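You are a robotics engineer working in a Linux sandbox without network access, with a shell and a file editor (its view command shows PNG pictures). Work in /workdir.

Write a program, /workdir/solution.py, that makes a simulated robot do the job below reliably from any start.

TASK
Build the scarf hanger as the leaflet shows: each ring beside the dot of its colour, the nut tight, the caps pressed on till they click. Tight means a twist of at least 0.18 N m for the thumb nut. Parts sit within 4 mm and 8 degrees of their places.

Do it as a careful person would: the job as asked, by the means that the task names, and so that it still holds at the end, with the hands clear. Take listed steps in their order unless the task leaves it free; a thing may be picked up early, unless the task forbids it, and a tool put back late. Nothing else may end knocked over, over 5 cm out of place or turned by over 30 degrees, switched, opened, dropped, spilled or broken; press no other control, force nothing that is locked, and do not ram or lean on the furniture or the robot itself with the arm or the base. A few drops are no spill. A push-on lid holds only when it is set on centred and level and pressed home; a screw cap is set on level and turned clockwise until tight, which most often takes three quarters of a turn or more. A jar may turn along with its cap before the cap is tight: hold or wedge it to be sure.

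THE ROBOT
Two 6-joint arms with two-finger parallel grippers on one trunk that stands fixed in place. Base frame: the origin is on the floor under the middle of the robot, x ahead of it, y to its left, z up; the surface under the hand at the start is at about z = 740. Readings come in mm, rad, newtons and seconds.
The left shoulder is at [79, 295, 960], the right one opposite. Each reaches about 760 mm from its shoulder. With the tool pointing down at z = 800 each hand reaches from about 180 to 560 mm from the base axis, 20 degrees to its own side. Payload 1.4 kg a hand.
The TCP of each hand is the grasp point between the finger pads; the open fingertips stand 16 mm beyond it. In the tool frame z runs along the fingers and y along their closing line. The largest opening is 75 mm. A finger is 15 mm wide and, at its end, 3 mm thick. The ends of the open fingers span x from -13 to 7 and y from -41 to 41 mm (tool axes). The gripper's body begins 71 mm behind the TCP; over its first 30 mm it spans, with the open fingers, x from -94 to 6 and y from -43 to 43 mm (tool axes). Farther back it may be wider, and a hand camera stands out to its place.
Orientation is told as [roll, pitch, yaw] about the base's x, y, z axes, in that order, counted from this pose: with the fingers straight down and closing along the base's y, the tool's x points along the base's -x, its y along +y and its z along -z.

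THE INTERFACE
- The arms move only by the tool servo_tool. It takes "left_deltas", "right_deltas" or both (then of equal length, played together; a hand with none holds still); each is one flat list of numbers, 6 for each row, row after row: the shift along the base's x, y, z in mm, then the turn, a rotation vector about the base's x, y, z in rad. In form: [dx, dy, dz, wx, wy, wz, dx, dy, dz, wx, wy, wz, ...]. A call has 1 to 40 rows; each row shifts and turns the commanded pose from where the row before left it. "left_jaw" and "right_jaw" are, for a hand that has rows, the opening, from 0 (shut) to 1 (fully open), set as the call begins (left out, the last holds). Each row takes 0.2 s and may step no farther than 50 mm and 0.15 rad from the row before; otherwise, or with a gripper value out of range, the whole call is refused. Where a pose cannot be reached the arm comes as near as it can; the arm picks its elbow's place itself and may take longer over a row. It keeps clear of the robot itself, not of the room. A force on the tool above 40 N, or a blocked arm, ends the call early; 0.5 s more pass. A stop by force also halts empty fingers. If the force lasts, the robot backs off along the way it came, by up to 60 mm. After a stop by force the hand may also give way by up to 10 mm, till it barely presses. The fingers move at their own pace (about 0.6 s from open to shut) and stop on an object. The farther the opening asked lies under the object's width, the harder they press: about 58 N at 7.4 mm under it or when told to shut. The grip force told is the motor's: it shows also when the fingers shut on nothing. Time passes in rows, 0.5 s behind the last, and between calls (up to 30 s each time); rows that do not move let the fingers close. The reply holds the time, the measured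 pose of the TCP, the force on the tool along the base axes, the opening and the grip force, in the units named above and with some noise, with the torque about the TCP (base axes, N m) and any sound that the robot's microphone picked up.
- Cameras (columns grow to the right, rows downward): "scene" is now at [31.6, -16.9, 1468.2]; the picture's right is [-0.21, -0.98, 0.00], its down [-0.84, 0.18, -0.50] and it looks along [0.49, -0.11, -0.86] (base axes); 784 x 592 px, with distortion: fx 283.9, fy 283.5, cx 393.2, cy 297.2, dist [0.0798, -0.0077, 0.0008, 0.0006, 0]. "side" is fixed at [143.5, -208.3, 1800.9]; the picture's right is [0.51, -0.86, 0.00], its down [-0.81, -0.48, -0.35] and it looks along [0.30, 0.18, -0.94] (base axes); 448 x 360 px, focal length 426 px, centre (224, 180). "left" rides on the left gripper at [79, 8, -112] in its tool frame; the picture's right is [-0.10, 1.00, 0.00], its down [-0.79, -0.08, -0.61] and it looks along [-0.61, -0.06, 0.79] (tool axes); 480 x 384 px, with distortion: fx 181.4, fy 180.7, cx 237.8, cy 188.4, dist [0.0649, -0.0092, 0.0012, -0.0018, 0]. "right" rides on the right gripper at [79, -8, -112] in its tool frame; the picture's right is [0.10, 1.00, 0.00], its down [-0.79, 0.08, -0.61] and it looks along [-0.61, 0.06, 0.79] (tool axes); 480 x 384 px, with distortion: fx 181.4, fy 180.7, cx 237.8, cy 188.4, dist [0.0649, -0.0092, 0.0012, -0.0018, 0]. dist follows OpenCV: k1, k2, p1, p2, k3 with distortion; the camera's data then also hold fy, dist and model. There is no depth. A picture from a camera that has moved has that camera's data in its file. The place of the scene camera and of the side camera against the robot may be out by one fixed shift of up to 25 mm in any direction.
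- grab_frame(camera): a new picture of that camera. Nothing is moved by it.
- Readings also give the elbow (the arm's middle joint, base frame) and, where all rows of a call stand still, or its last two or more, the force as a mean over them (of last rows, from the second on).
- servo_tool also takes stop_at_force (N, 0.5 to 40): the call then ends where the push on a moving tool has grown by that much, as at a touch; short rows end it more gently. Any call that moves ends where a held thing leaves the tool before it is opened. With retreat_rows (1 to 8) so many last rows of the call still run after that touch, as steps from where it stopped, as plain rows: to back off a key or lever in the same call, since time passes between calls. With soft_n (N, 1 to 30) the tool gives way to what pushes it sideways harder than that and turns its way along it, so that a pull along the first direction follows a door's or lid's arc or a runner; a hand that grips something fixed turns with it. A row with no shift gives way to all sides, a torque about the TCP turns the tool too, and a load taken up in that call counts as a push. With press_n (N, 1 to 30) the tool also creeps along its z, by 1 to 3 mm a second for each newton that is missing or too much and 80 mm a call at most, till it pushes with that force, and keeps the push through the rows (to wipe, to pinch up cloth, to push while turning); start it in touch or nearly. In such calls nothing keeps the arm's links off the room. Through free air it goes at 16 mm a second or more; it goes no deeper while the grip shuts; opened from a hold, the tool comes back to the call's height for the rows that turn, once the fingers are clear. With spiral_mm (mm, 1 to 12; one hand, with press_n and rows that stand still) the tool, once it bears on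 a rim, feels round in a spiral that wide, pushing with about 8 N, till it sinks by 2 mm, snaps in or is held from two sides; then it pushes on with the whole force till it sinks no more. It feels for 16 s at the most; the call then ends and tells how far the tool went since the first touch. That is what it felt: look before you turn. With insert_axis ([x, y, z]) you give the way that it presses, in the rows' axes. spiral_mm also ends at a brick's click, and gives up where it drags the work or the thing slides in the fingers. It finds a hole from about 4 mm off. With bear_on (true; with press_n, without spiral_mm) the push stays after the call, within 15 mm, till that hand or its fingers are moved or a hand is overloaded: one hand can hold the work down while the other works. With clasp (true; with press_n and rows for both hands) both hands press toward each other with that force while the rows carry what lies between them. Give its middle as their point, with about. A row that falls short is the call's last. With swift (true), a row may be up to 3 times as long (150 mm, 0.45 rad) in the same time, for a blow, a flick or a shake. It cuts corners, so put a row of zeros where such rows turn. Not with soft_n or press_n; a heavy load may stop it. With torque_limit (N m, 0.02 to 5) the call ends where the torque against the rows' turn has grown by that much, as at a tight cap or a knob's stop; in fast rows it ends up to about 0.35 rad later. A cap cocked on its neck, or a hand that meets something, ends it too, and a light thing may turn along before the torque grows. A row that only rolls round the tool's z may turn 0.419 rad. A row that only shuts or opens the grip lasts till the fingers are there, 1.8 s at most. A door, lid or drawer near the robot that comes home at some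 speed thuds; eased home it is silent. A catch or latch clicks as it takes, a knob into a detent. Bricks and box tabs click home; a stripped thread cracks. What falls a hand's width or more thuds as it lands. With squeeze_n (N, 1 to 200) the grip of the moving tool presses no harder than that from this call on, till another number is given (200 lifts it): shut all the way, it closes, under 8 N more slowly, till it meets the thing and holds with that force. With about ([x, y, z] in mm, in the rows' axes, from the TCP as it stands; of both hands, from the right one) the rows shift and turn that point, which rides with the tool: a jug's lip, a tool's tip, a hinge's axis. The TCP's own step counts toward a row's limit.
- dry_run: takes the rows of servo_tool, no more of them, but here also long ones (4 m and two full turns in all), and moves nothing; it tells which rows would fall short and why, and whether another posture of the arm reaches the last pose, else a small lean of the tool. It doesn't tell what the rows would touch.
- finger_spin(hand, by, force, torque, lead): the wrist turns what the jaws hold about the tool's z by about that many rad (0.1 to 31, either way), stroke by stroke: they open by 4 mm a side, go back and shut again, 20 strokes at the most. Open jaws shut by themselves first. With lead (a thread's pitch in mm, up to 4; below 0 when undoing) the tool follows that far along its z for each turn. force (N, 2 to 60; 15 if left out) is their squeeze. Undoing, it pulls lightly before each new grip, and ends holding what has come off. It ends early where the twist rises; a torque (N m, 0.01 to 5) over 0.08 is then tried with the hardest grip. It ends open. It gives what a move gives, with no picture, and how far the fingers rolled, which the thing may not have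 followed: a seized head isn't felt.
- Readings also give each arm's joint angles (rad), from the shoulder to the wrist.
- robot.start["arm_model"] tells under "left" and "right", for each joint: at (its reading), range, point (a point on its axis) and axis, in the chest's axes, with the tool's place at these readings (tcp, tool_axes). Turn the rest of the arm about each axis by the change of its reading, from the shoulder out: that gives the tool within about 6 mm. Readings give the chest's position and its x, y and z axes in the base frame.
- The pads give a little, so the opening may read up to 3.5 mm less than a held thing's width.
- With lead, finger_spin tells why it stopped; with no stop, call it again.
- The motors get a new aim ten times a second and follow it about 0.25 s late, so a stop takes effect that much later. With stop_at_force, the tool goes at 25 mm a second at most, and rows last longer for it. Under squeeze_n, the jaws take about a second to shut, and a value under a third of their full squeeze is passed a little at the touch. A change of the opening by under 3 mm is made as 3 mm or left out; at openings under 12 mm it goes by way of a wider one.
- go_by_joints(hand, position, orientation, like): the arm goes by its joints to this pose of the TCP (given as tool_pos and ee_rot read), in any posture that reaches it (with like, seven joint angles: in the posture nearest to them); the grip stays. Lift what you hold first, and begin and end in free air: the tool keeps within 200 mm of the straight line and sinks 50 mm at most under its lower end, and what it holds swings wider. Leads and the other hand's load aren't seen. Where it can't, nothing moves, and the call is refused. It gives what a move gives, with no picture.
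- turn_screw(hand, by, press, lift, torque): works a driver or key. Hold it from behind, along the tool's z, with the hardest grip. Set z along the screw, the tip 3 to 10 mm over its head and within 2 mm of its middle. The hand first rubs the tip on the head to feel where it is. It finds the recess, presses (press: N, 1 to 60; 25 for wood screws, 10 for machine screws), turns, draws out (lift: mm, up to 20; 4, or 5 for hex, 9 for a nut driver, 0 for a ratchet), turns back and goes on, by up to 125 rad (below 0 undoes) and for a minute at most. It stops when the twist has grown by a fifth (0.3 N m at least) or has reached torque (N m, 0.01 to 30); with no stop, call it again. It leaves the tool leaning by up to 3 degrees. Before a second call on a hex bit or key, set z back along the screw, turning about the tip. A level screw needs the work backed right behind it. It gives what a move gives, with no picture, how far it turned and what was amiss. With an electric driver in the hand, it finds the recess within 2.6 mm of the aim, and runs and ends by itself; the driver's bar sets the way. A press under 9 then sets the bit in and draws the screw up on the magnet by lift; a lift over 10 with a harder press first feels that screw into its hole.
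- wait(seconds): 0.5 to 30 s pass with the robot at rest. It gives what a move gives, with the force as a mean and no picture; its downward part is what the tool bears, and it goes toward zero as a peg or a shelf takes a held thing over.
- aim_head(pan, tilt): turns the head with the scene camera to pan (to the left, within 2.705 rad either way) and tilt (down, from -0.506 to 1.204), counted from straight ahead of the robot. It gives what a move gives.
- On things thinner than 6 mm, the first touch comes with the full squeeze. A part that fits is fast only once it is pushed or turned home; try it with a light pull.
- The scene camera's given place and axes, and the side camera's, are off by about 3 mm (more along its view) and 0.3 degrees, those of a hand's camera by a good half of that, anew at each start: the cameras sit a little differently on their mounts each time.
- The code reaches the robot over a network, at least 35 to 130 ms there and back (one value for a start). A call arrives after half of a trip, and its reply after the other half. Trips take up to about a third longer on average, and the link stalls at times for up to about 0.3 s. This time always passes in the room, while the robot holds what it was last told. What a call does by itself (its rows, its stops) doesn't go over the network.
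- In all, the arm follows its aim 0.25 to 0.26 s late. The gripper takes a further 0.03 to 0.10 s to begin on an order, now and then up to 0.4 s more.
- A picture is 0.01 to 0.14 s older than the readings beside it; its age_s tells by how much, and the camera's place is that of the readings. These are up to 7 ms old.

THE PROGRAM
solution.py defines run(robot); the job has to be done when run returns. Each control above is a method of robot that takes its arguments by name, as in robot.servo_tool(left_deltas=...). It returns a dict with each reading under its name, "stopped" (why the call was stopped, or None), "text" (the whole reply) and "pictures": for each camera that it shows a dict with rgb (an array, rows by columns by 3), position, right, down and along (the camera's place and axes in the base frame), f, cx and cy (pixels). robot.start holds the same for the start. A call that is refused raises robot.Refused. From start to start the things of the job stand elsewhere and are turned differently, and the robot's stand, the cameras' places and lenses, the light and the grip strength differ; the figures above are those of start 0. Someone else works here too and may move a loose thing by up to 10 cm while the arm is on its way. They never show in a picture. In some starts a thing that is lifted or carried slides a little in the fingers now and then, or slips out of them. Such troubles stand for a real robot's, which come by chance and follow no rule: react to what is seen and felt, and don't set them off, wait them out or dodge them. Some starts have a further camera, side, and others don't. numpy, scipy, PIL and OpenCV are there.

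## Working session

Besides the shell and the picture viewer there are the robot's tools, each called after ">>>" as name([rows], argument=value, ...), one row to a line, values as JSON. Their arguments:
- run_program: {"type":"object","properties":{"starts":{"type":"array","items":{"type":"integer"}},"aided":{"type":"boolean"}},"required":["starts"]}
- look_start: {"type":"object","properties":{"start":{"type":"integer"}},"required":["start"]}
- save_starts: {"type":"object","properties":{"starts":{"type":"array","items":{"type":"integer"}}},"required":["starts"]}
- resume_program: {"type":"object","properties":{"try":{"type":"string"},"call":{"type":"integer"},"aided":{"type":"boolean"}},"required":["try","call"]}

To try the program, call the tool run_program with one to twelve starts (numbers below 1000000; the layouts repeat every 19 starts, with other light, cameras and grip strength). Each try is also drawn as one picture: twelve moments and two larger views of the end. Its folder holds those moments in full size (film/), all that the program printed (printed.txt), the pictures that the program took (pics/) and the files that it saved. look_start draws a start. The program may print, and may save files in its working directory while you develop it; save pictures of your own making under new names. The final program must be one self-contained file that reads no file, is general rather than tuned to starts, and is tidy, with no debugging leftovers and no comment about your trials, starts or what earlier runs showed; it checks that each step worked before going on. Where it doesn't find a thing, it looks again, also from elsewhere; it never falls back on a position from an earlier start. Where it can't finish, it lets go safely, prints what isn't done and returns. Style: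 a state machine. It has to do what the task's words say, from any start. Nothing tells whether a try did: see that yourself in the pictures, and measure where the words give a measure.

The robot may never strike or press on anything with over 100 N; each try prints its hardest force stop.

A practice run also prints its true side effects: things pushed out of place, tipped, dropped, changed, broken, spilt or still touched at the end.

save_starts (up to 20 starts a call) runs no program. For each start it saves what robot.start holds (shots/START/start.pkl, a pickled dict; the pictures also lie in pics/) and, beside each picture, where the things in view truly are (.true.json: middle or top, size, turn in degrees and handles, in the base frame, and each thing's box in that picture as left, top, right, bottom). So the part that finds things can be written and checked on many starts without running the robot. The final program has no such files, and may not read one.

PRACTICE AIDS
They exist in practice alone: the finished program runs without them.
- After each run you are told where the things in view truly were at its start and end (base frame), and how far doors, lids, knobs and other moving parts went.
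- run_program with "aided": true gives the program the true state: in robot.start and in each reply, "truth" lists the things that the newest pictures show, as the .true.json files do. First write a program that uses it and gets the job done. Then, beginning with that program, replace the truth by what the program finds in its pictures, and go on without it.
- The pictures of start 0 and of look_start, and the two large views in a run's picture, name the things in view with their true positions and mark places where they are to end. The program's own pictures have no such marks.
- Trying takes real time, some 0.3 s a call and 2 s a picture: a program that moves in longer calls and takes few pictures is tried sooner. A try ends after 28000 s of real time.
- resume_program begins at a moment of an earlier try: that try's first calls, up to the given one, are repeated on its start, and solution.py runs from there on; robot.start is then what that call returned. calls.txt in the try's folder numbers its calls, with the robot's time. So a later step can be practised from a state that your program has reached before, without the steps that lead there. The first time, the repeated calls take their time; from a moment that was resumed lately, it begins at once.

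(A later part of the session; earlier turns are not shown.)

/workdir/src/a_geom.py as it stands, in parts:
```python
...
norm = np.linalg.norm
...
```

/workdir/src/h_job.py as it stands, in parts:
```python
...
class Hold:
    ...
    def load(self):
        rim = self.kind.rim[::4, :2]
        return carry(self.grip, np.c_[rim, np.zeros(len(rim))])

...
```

```bash
cd /workdir && cat src/h_job.py | head -420
```

```text
# ---------------------------------------------------------------- the job

PARKED = {"left": np.array([215.0, 520.0, 220.0, 0.6, 0.0]), "right": np.array([215.0, -520.0, 220.0, -0.6, 0.0])}
HEAD_AIMS = ((0.0, 0.95), (-0.15, 0.85), (0.15, 1.05))
SNUG_TWIST, FINAL_TWIST = 0.12, 0.36
PATIENCE, MOST_STEPS = 10, 300


class Hold:
    """A part in a hand. Its grip is its pose in the tool's frame."""

    def __init__(self, grasp, lying, view):
        self.arm, self.kind, self.width = grasp.arm, grasp.kind, grasp.arm.width
        self.pivot = flat(*grasp.spot[:2], 0, 0)
        self.outline = self.kind.outline - np.r_[grasp.spot[:2], np.zeros(9)]
        self.grip = inv(self.arm.tool) @ lying
        self.grip[1, 3] -= (self.grip @ self.pivot)[1, 3]
        self.grip = self.first_grip = self.fitted(view, [2.0, 0.4, 0.2, 0.003, 0.003, 0.09])

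    @property
    def pose(self):
        return self.arm.tool @ self.grip

    @property
    def lost(self):
        return self.arm.width < self.width / 2

    def load(self):
        rim = self.kind.rim[::4, :2]
        return carry(self.grip, np.c_[rim, np.zeros(len(rim))])

    def fitted(self, view, spread):
        """The grip that a view shows. The spread is along the pads, across them and upward."""
        spread = np.array(spread) * [1, 1, 1, 1, 1, 0.01 if self.kind.is_round else 1]
        frame = flat(0, 0, self.arm.stance[3], 0)
        problem = view.within(frame), self.outline, inv(frame) @ self.pose @ self.pivot, spread
        unmoved, moved = Fit(*problem, (1.5, 1.5, 1.5)), best_fit(*problem)
        fit = moved if moved.score > unmoved.score + 3 else unmoved
        note("grip", fit, problem[0], gap(fit.pose, problem[2])[:3], self.arm.width)
        return inv(self.arm.tool) @ frame @ fit.pose @ inv(self.pivot) if fit.share > 0.25 else self.grip

    def follow(self, view):
        """Keeps up with the part as it settles in the fingers. A picture cannot tell whether it slid along
        them or down, so one that has slid has to be taken anew."""
        spread = [2.5, 0.3, 0.1, 0.003, 0.01, 1] if self.kind.is_round else [2.0, 0.25, 0.5, 0.012, 0.035, 0.02]
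        step = gap(self.fitted(view, spread), self.grip)
        self.grip = nudged(self.grip, step * (0.5 if self.kind.is_round and norm(step[:3]) < 1.2 else 1))
        slid = gap(self.grip @ self.pivot, self.first_grip @ self.pivot)
        note("slid", slid[:3], np.degrees(slid[3:]))
        if self.lost or norm(slid[:3]) > (1.4 if self.kind.is_round else 2.5) or norm(slid[3:]) > 0.14:
            raise Trouble(f"the {self.kind.name} has slid in the fingers")


class State(enum.Enum):
    EXPLORE = "find the bar, the table and the leaflet"
    CALIBRATE = "learn where an arm truly is"
    SURVEY = "find the bar and the loose parts again"
    PLAN = "choose the next step"
    SEARCH = "look for a missing part with the hands' cameras"
    SLIDE = "slide the bar to where there is room"
    PICK = "take a part"
    LAY = "set the part down on the table"
    MOUNT = "put the part on its pin"
    INSPECT = "see that the part sits in its seat"
    TIGHTEN = "turn the nut tight"
    PRESS = "press a cap home"
    RECOVER = "let go safely after a trouble"
    FINISH = "clear the hands and tell what is not done"
    END = "stop"


class Builder:
    """The state machine. Each state has a method of its name, which gives the next state."""

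    def __init__(self, robot):
        self.robot, self.state = robot, State.EXPLORE
        self.arms = left, right = [Arm(robot, hand) for hand in HANDS]
        left.peer, right.peer = right, left
        self.bench = self.hop = self.hold = self.site = None
        self.scene_drop, self.setbacks, self.carries, self.relocating = 0.0, 0, 0, False

    def run(self):
        for step in itertools.count():
            if self.state is State.END:
                break
            if step == MOST_STEPS:
                self.setbacks, self.state = PATIENCE + 1, State.RECOVER
            checkpoint(self)
            try:
                self.state = getattr(self, self.state.name.lower())()
            except (Trouble, self.robot.Refused) as trouble:
                print(f"Trying to {self.state.value}: {trouble}.")
                self.setbacks += 1
                self.state = State.RECOVER if self.setbacks <= PATIENCE + 3 else State.FINISH

    @property
    def seat(self):
        """The first seat whose part is not yet fast."""
        return next((seat for seat in self.bench.seats if not seat.done), None)

    @property
    def attempt(self):
        """How often the present step has gone wrong, or led nowhere."""
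        return self.setbacks + self.carries // 4

    # -------- moving and looking

    def travel(self, arm, goal, width=None, load=NO_LOAD, slack=0):
        for attempt, slack in enumerate((slack, TIGHT, TIGHT, TIGHT)):
            obstacles = self.bench.obstacles(slack=slack)
            stances = self.bench.route(arm, obstacles, goal, arm.width if width is None else width, load)
            if stances is not None:
                arm.move(tool_at(stances), width=width, rest=2)
                if effort(arm.stance, goal) < 35:
                    return
            if attempt in (1, 2):
                inward = ARM_BASE[arm.hand][:2] * (0, 0.8) + (340, 0) - arm.stance[:2]
                arm.shift([*(12 * inward / max(norm(inward), 12)), 25, 0, 0, 0], pace=0.25)
        raise Trouble(f"the {arm.hand} hand has no free way")

    def park(self):
        for arm in self.arms:
            if effort(arm.stance, PARKED[arm.hand]) > 50:
                self.travel(arm, PARKED[arm.hand])

    def scene(self):
        view = View(self.robot.grab_frame(camera="scene")["pictures"]["scene"])
        view.pose[2, 3] -= self.scene_drop
        return view

    def look(self, arm):
        return self.bench.prepared(arm.look())

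    def sight_bar(self, view):
        """The bar's pose as a hand's view shows it."""
        fit = self.bench.fit_bar(view, [(self.hold.kind, self.hold.pose)] if self.hold else [])
        if fit.share < 0.5:
            raise Trouble("the bar is not where it was")
        self.bench.bar = levelled(fit.pose)
        return fit.pose

    # -------- finding out

    def explore(self):
        for arm in self.arms:
            arm.move(tool_at(between(arm.stance, PARKED[arm.hand], 8)), width=WIDE_OPEN)
        pan, tilt = HEAD_AIMS[self.setbacks % len(HEAD_AIMS)]
        self.robot.aim_head(pan=pan, tilt=tilt)
        view = self.scene()
        x, y = np.meshgrid(np.arange(380, 560, 6), np.arange(-350, 350, 6))
        view.balance(np.c_[x.ravel(), y.ravel(), np.full(x.size, TABLE)])
        bar = find_bar(view, (200, -400), (760, 400)).pose
        colours = read_dots(view, bar)
        if colours is None:
            raise Trouble("the dots are not in sight")
        bar = Fit(view, dotted_bar(colours), bar, np.array([20, 20, 20, 0.003, 0.003, 0.02]), (3, 2, 1.5, 1.5, 1.5)).pose
        self.scene_drop += bar[2, 3] - TABLE
        view.pose[2, 3] -= bar[2, 3] - TABLE
        bar = levelled(bar)
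        low, high = find_table(view, bar)
        leaflet = find_leaflet(view, (low[0] + 150, bar[1, 3] - 250), (high[0] - 60, bar[1, 3] + 250))
        if leaflet is None:
            raise Trouble("the leaflet is not in sight")
        self.bench = Bench(bar, colours, low, high, leaflet)
        note("bench", bar[:2, 3], np.degrees(yaw_of(bar)), low, high, leaflet[:2, 3], colours)
        return State.SURVEY

    def calibrate(self):
        bench, arm = self.bench, next(arm for arm in self.arms if not arm.calibration.done)
        arm.calibration = calibration = Calibration(arm.hand, arm.calibration.mount)
        for stance in calibration_stances(bench, arm, self.setbacks):
            known = len(calibration.sightings)
            self.travel(arm, stance, slack=WIDE if known < 2 else 0)
            view = self.look(arm)
            spread = np.array([20, 20, 8, 0.05, 0.05, 0.06]) / (1 + known / 2)
            fit = seek_bar(view, bench.bar_outline, bench.bar, spread)
            note("bar", arm.hand, fit, view)
            if fit.count > 90 and fit.share > 0.55:
                calibration.add(arm.reading, view, fit, bench.bar)
        self.park()
        fit = bench.fit_bar(bench.prepared(self.scene()))
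        if len(calibration.sightings) < 5 or fit.share < 0.5 or bar_apart(fit.pose, bench.bar) > 3:
            raise Trouble("the bar has not stayed in sight and in place")
        calibration.done = True
        return State.PLAN

    def survey(self):
        self.park()
        if self.attempt > PATIENCE:
            return State.FINISH
        bench, view = self.bench, self.bench.prepared(self.scene())
        fit = bench.fit_bar(view)
        if fit.share < 0.5:
            fit = find_bar(view, bench.low - 40, bench.high)
        bench.bar = grounded(fit.pose, view.pose[:3, 3])
        check_rings(bench, view)
        find_parts(bench, view)
        note("survey", view, fit, [part.kind.name[:2] for part in bench.parts])
        return State.PLAN

    def search(self):
        bench, kind = self.bench, self.seat.kind
        marks = bench.bare[::5]
        view = bench.prepared(self.scene())
        worth = np.where(view.shows(view.project(marks)), 1.0, 5.0)
        views = [outlooks(bench, arm, (*bench.low - 100, 60, -2.2, 0), (*bench.high, 130, 2.2, 0.7), marks, ROOMY,
                          self.setbacks) for arm in self.arms]
        for _ in range(10):
            arm, (stances, shown) = max(zip(self.arms, views), key=lambda pair: (pair[1][1] @ worth).max())
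            best = np.argmax(shown @ worth)
            worth[shown[best]] *= 0.1
            if effort(arm.peer.stance, PARKED[arm.peer.hand]) > 50:
                self.park()
            self.travel(arm, stances[best], width=WIDE_OPEN)
            view = self.look(arm)
            found = sightings(view, table_view(bench, view, view.pose[:2, 3] - 260, view.pose[:2, 3] + 260), kind, 1)
            note("search", view, stances[best], len(found))
            if found:
                bench.parts += found
                self.park()
                return State.PLAN
        raise Trouble(f"the {kind.name} is nowhere to be seen")

    def plan(self):
        bench, seat = self.bench, self.seat
        if not all(arm.calibration.done for arm in self.arms):
            return State.CALIBRATE
        if seat is None:
            return State.FINISH
        if seat.filled and not seat.checked:
            return State.INSPECT
        if seat.filled and seat.kind is CAP:
            return State.PRESS
        if seat.filled and np.isfinite(plan_tightening(self.arms, bench.bar, bench.obstacles(BAR)).cost):
            return State.TIGHTEN
        if self.site is None or not self.relocating and bar_apart(self.site, bench.bar) > 15:
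            self.site = choose_site(bench, self.arms)
            self.relocating = self.site is not bench.bar
        staying = not self.relocating
        zone = bench.reserved(bench.bar if staying else self.site)
        wanted = [part for part in bench.parts if part.kind is seat.kind]
        in_way = [part for part in bench.parts if lies_in(zone, part) and not (staying and part in wanted)]
        if in_way and (seat.filled or not staying or not seat.kind.is_round):
            self.hop = plan_fetch(bench, self.arms, in_way, zone, None, self.attempt)
        elif not staying:
            return State.SLIDE
        elif seat.filled:
            self.site = None
            raise Trouble("the nut is out of reach")
        elif not wanted:
            return State.SEARCH
        else:
            self.hop = plan_fetch(bench, self.arms, wanted, zone, seat, self.attempt)
        hop = self.hop
        note("HOP", hop.part.kind.name, hop.grasp.arm.hand, hop.grasp.spot, np.degrees(hop.grasp.pitch), hop.part.pose[:2, 3], hop.goal[:2, 3], bool(hop.seat), hop.cost)
        return State.PICK

    # -------- handling

    def reach_over(self, grasp, lying):
        """Brings the open hand over a thing and looks at it."""
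        self.travel(grasp.arm, grasp.stance(lying, LOOK_HEIGHT), width=opening(grasp.width))
        return self.look(grasp.arm)

    def lower(self, grasp, lying, seen_floor=TABLE):
        """Brings the open fingers down beside a thing. Tells how high the table is there."""
        arm, level = grasp.arm, np.clip(seen_floor - TABLE, -8, 4) / 2
        arm.approach(tool_at(grasp.stance(lying, level)), (16, 9, 3))
        floor = arm.touch_down(3 + GRIP_HEIGHT)
        height = arm.stance[2]
        if height > level + 5.5:
            raise Trouble(f"a finger has landed on something beside the {grasp.kind.name}")
        arm.rise_to(floor + GRIP_HEIGHT)
        note("low", gap(arm.tool, tool_at(grasp.stance(lying)))[:2], arm.tool[2, 3] - floor, height)
        return TABLE + height

    def grip(self, grasp):
        grasp.arm.servo(width=0, rest=4)
        note("shut", grasp.arm.stance[2], grasp.arm.width)
        if not -4.5 < grasp.arm.width - grasp.width < 3:
            raise Trouble(f"the fingers did not close on the {grasp.kind.name}")

    def release(self, arm):
        arm.servo(width=arm.width + 14, rest=3, squeeze_n=200)
        self.hold = None
        arm.withdraw(32)

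    def slide(self):
        bench = self.bench
        grasp = sliding_grasp(bench, self.arms, self.site, bench.obstacles(BAR))
        if grasp is None:
            self.site = None
            raise Trouble("no hand can take the bar")
        arm = grasp.arm
        self.sight_bar(self.reach_over(grasp, bench.bar))
        self.lower(grasp, bench.bar)
        self.grip(grasp)
        for _ in range(3):
            self.sight_bar(self.look(arm))
            note("slide", gap(self.site, bench.bar))
            if bar_apart(self.site, bench.bar) < 5:
                break
            grip = inv(bench.bar) @ arm.calibration.true_tool(arm.command)
            if arm.servo(arm.calibration.reading_for(slide(bench.bar, self.site) @ grip), pace=0.2, rest=2):
                raise Trouble("the bar does not slide")
            bench.bar = self.site
        self.relocating = False
        self.release(arm)
        return State.SURVEY

    def pick(self):
        grasp, part = self.hop.grasp, self.hop.part
        arm, planned = grasp.arm, grasp.stance(part.pose)
        view = self.reach_over(grasp, part.pose)
        fit = sight_part(self.bench, view, part)
        if fit is None:
            self.bench.parts.remove(part)
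            raise Trouble(f"the {part.kind.name} is not where it was")
        note("pick", part.kind.name, fit, view, gap(fit.pose, part.pose)[:3])
        part.pose = levelled(fit.pose)
        stance = grasp.stance(part.pose)
        room, planned_room = joint_room(arm.calibration.joints_for(tool_at([stance, planned])))
        if effort(stance, planned) > 35 or room < min(0.03, planned_room - 0.01):
            self.carries += 1
            self.park()
            return State.PLAN
        floor = self.lower(grasp, part.pose, fit.pose[2, 3])
        self.grip(grasp)
        middle = flat(*part.kind.middle[:2], 0, 0)
        lying = grounded(fit.pose @ middle, view.pose[:3, 3], floor) @ inv(middle)
        self.bench.parts.remove(part)
        self.hold = Hold(grasp, lying, self.look(arm))
        arm.rise(30)
        return State.MOUNT if self.hop.seat else State.LAY

    def carry_to(self, lift):
        hold = self.hold
        if not hold.lost:
            self.travel(hold.arm, self.hop.end_grasp.stance(self.hop.goal, lift), load=hold.load())
        if hold.lost:
            raise Trouble(f"the {hold.kind.name} has slipped out of the fingers")

    def set_down(self, anywhere):
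        hold, arm = self.hold, self.hold.arm
        arm.touch_down(hold.pose[2, 3] - TABLE - 2)
        if hold.pose[2, 3] > TABLE + 9 and not anywhere:
            raise Trouble(f"something lies under the {hold.kind.name}")
        arm.rise_to(arm.tool[2, 3] + 0.7)
        self.bench.parts.append(Part(hold.kind, levelled(hold.pose)))
        self.release(arm)

    def lay(self):
        self.carry_to(26)
        self.set_down(anywhere=self.hop.goal is self.hop.part.pose)
        self.carries += 1
        return State.SURVEY

    # -------- mounting

    def sight_seat(self):
        """Where the held part has to go, by a new picture of it and of the bar."""
        hold, view = self.hold, self.look(self.hold.arm)
        hold.follow(view)
        bar = self.sight_bar(view)
        x, y, z = (bar @ self.seat.pose)[:3, 3]
        goal = flat(x, y, yaw_of(hold.pose if hold.kind.is_round else bar), z)
        note("sight", gap(hold.pose, goal)[:3], np.degrees(gap(hold.pose, goal)[3:]))
        return goal

    def hover(self, aim):
        """Brings the held part's hole just over its pin, aiming off by so much. Tells where its seat is."""
        hold, arm = self.hold, self.hold.arm
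        for stage in range(7):
            goal = self.sight_seat()
            miss = gap(goal, hold.pose)[:3] + (*aim, self.seat.lift + 2.5)
            if norm(miss[:2]) < 0.4 + 0.12 * stage and miss[2] > -2 or stage == 6:
                return goal
            if miss[2] > 1.2:
                arm.rise_to(arm.tool[2, 3] + miss[2] + 1)
            else:
                arm.shift(np.r_[0.7 * miss[:2], min(miss[2], 0) * 0.7, 0, 0, 0], pace=0.1)

    def comes_free(self, height):
        """Lifts the held part off its pin. Where the bar comes along, sets both down again."""
        arm = self.hold.arm
        before = (self.sight_bar(self.look(arm)) @ self.seat.pose)[2, 3]
        arm.rise_to(arm.tool[2, 3] + height)
        lifted = (self.sight_bar(self.look(arm)) @ self.seat.pose)[2, 3] - before
        note("lifted", lifted)
        if lifted > 2.5:
            arm.touch_down(lifted - 1)
        return lifted <= 2.5

    def thread(self):
        """Puts the held part's hole over its pin. Where it lands on the pin's tip, it is worked about there;
        if that does not help, the next go aims off against the miss."""
        hold, arm, seat, aim = self.hold, self.hold.arm, self.seat, np.zeros(2)

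        def depth():
            return goal[2, 3] + seat.lift - hold.pose[2, 3]

        above = raised(self.sight_seat() @ inv(hold.grip), seat.lift + 7)
        if joint_room(arm.calibration.joints_for(above)) < 0.05:
            raise Trouble(f"as it lies in the fingers, the {hold.kind.name} does not reach its pin")
        arm.move([above])
        for _ in range(6):
            goal = self.hover(aim)
            arm.rise(depth() - 6.5, pace=0.06, rest=2)
            goal = self.sight_seat()
            miss = gap(goal, hold.pose)[:2]
            note("SUNK", _, depth(), -miss, arm.push, aim)
            if depth() < 3 and norm(miss) < 6:
                if hold.kind.is_round:
                    arm.turn_about(hold.pose[:3, 3], [0.2, -0.2, 0], rest=2)
                else:
                    arm.rub(0.7 * miss, 2.4)
                goal = self.sight_seat()
                note("RUBBED", depth(), gap(hold.pose, goal)[:2], arm.push)
```

```bash
cd /workdir && sed -n 420,600p src/h_job.py
```

```text
                note("RUBBED", depth(), gap(hold.pose, goal)[:2], arm.push)
            if 2.5 < depth() < seat.sure_depth:
                arm.rise(depth() - seat.sure_depth - 2.5, pace=0.06, rest=2)
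                goal = self.sight_seat()
            note("DEPTH", depth(), gap(hold.pose, goal)[:2], arm.push)
            if depth() > seat.sure_depth and norm(gap(hold.pose, goal)[:2]) < 3.2:
                return goal
            if not self.comes_free(max(depth(), 0) + 4):
                return goal
            aim = np.clip(aim + 0.7 * miss, -2.5, 2.5)
        raise Trouble(f"the {hold.kind.name} does not go on its pin")

    def mount(self):
        hold, arm, seat = self.hold, self.hold.arm, self.seat
        self.carry_to(seat.lift + 12)
        clicks = arm.clicks
        goal = self.thread()
        if seat.kind is CAP:
            seat.done = arm.clicks > clicks or arm.press_home()
        elif seat.kind is not NUT:
            arm.touch_down(hold.pose[2, 3] - goal[2, 3])
            note("DOWN", gap(hold.pose, goal), arm.push)
            if hold.pose[2, 3] - goal[2, 3] > 2:
                arm.turn_about(goal[:3, 3], [0.1, -0.1, 0], rest=2)
                arm.touch_down(0)
                note("DOWN2", gap(hold.pose, goal), arm.push)
            if hold.pose[2, 3] - goal[2, 3] > seat.lift - seat.sure_depth:
                raise Trouble(f"the {seat.kind.name} does not go down its pin")
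        arm.rise_to(arm.tool[2, 3] + 0.7)
        self.release(arm)
        seat.filled = True
        return self.succeeded() if seat.done else State.INSPECT

    def succeeded(self):
        self.setbacks = self.carries = 0
        return State.SURVEY

    def seat_fit(self, view):
        """The fit of the newest part in its seat, and how far off it sits."""
        seat, bar = self.seat, self.sight_bar(view)
        fit = best_fit(view, seat.kind.outline, bar @ seat.pose, np.array([0.7, 0.7, 3, 0.04, 0.04, 0.04]))
        note("SEATED", seat.kind.name, fit, view, gap(inv(bar) @ fit.pose, seat.pose))
        return fit, gap(inv(bar) @ fit.pose, seat.pose)

    def inspect(self):
        seat, grasp = self.seat, self.hop.end_grasp
        stance = grasp.stance(self.bench.bar @ seat.pose, LOOK_HEIGHT)
        if effort(grasp.arm.stance, stance) > 40:
            self.travel(grasp.arm, stance)
        fit, off = self.seat_fit(self.look(grasp.arm))
        loose = seat.kind in (NUT, CAP)
        if (fit.share < 0.4 or norm(off[:2]) > 3 or off[2] > (seat.lift if loose else 2.7)
                or abs(off[5]) > 0.1 and not seat.kind.is_round):
            seat.filled = False
            if not seat.kind.is_round:
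                self.bench.parts.append(Part(seat.kind, levelled(fit.pose)))
            raise Trouble(f"the {seat.kind.name} does not sit in its seat")
        seat.checked, seat.done = True, not loose
        return State.SURVEY if loose else self.succeeded()

    def press(self):
        bench, seat = self.bench, self.seat
        costs = [handling_costs(arm, CAP, (bench.bar @ seat.pose)[None], bench.obstacles())[0] for arm in self.arms]
        grasp = easiest(self.arms, CAP, costs)
        if grasp is None:
            raise Trouble("the cap is out of reach")
        arm = grasp.arm
        self.travel(arm, grasp.stance(bench.bar @ seat.pose, LOOK_HEIGHT), width=0)
        self.sight_bar(self.look(arm))
        arm.approach(tool_at(grasp.stance(bench.bar @ seat.pose, CAP.height)), (12, 7, 3))
        clicked, firm = arm.press_home(), arm.push > 0.8 * FIRM_PUSH
        height = arm.stance[2]
        arm.withdraw(32)
        if not (clicked or firm and abs(height - BAR_TOP - CAP.height) < 3):
            raise Trouble("the cap does not click")
        seat.done = True
        return self.succeeded()

    def take_nut(self, plan, squeeze):
        """Shuts the fingers, which stand round the nut, on its middle and clear of the disc."""
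        arm = plan.arm
        for height in NUT_GRIP_HEIGHT + np.array([0, 1.5, 3]):
            x, y, z = (self.sight_bar(self.look(arm)) @ flat(0, STUD_Y, 0, height))[:3, 3]
            miss = gap(tool_at((x, y, z - TABLE, plan.high, 0)), arm.tool)[:3]
            if norm(miss) > 14:
                break
            if norm(miss) > 1.2:
                arm.shift([*(0.9 * miss), 0, 0, 0], pace=0.1)
            arm.servo(width=0, rest=6, squeeze_n=squeeze)
            note("take", miss, np.array([x, y, z - TABLE]) - arm.stance[:3], arm.width)
            if 22 < arm.width < 30:
                return
            arm.servo(width=NUT_OPENING, rest=3, squeeze_n=200)
        raise Trouble("the fingers did not close on the nut")

    def stroke(self, plan, nut, idle, snug):
        """Takes the nut and turns it, in one sweep while it runs free and by small steps once it is snug.
        Tells how hard it came to turn."""
        arm = plan.arm

        def commands(first, last):
            yaws = np.linspace(first, last, int(abs(last - first) / 0.12) + 2)[1:]
            return arm.calibration.reading_for(tool_at([(*nut[:2], nut[2] - TABLE, yaw, 0) for yaw in yaws]))

        arm.servo(commands(arm.stance[3], plan.high), rest=2, pace=1.0 if idle else 0.2)
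        self.take_nut(plan, 200 if snug else 15)
        twist = 0.0
        if snug:
            for yaw in np.arange(plan.high, plan.low + 0.07, -0.07)[:14]:
                arm.servo(commands(yaw, yaw - 0.07), rest=3)
                twist = arm.twist - np.median(idle or [0.05])
                note("twist", arm.stance, twist, arm.peer.stance)
                if twist > FINAL_TWIST:
                    break
        elif arm.servo(commands(plan.high, plan.low), rest=2, torque_limit=SNUG_TWIST):
            twist = SNUG_TWIST
        else:
            idle.append(arm.twist)
        note("stroke", arm.stance, arm.twist, twist, arm.peer.stance)
        arm.servo(width=NUT_OPENING, rest=3, squeeze_n=200)
        return twist

    def tighten(self):
        bench, seat = self.bench, self.seat
        plan = plan_tightening(self.arms, bench.bar, bench.obstacles(BAR))
        arm, helper, idle, twist = plan.arm, plan.arm.peer, [], 0.0
        self.travel(arm, np.r_[plan.stud[:2], 55, plan.high, 0], width=NUT_OPENING)
        self.sight_bar(self.look(arm))
        if norm(carry(bench.bar, [[0, STUD_Y, 0]])[0] - plan.stud) > 10:
            raise Trouble("the bar has moved")
        self.travel(helper, plan.steadying.stance(bench.bar, LOOK_HEIGHT), width=opening(plan.steadying.width))
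        self.lower(plan.steadying, bench.bar)
        helper.servo(width=plan.steadying.width + 9, rest=3)
        nut = (self.sight_bar(self.look(arm)) @ flat(0, STUD_Y, 0, NUT_GRIP_HEIGHT))[:3, 3]
        arm.move(tool_at([(*nut[:2], NUT_GRIP_HEIGHT + 16, plan.high, 0)]))
        for _ in range(8 + int(50 / (plan.high - plan.low))):
            twist = self.stroke(plan, nut, idle, twist >= SNUG_TWIST)
            if twist > FINAL_TWIST:
                break
        arm.withdraw(32)
        self.release(helper)
        if twist <= FINAL_TWIST or self.seat_fit(self.look(arm))[1][2] > 4.5:
            self.setbacks += 2
            raise Trouble("the nut does not come down tight")
        seat.done, self.site = True, None
        return self.succeeded()

    # -------- troubles and the end

    def recover(self):
        if self.bench is None:
            return State.EXPLORE
        hold, hop = self.hold, self.hop
        if hold and not hold.lost:
            seat, hop.seat = hop.seat, None
            if seat and hold.kind is NUT and norm(gap(hold.pose, self.bench.bar @ seat.pose)[:3]) < seat.lift + 4:
                if not self.comes_free(8):
                    seat.filled = True
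                    self.release(hold.arm)
                    return State.INSPECT
            hold.arm.withdraw(max(TABLE + 45 - hold.pose[2, 3], 0))
            hop.goal, hop.end_grasp = hop.part.pose, hop.grasp
            return State.LAY
        self.hold = None
        for arm in self.arms:
            if arm.stance[2] < 28:
                self.release(arm)
        return State.SURVEY

    def finish(self):
        with contextlib.suppress(Trouble, self.robot.Refused):
            if self.hold:
                self.set_down(anywhere=True)
            if self.bench:
                self.park()
        seats = self.bench.seats if self.bench else seats_in_order(COLOURS)
        missing = [seat.kind.name for seat in seats if not seat.done]
        print("Not done: " + ", ".join(missing) + "." if missing else "The hanger is built.")
        return State.END
```

```bash
cd /workdir && cat > t56.py <<'E'
import pickle,numpy as np
out=pickle.load(open('tmp/f55_0.pkl','rb'))+pickle.load(open('tmp/f55_1.pkl','rb'))
print(len(out))
for kind in ('ring','hook'):
    X=[];Z=[];S=[]
    for st,n0,name,w,p,res,LOG,sl in out:
        if kind not in name: continue
        d=[e for e in LOG if e[0]=='DEPTH'];dn=[e for e in LOG if e[0]=='DOWN']
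        if d and d[-1][1][0]>5:
            a=d[-1];X.append([np.linalg.norm(a[1][1])]+[np.linalg.norm(np.array(a[1][1])+g[:2]) for g in a[2]])
        if dn:
            a=dn[-1];Z.append([a[1][0][2]]+[a[1][0][2]+g[2] for g in a[2]])
        if len(sl)==4: S.append([np.linalg.norm(s) for s in sl])
    X,Z,S=map(np.array,(X,Z,S))
    print(kind,len(X),'xy rms',np.sqrt((X**2).mean(0)).round(2),'max',X.max(0).round(2))
    print(kind,len(Z),'z mean',Z.mean(0).round(2),'sd',Z.std(0).round(2),'max',np.abs(Z).max(0).round(2))
    print(kind,len(S),'slid mean',S.mean(0).round(2),'max',S.max(0).round(2), (S>2).sum(0))
E
python3 t56.py
```

```text
68
ring 44 xy rms [0.7  0.71 0.67 0.68] max [1.43 1.53 1.46 1.5 ]
ring 48 z mean [ 0.23 -0.03  0.06  0.06] sd [1.07 0.94 0.92 0.92] max [4.72 4.25 4.19 4.19]
ring 53 slid mean [0.81 0.44 0.52 0.47] max [2.65 1.66 1.48 1.54] [4 0 0 0]
hook 12 xy rms [1.15 1.08 1.15 1.  ] max [1.81 1.93 1.82 1.79]
hook 12 z mean [1.56 1.44 1.62 1.44] sd [1.92 1.98 2.02 1.89] max [5.15 4.09 4.23 3.94]
hook 15 slid mean [1.42 0.65 0.7  0.66] max [2.7  1.59 1.7  1.39] [4 0 0 0]
```

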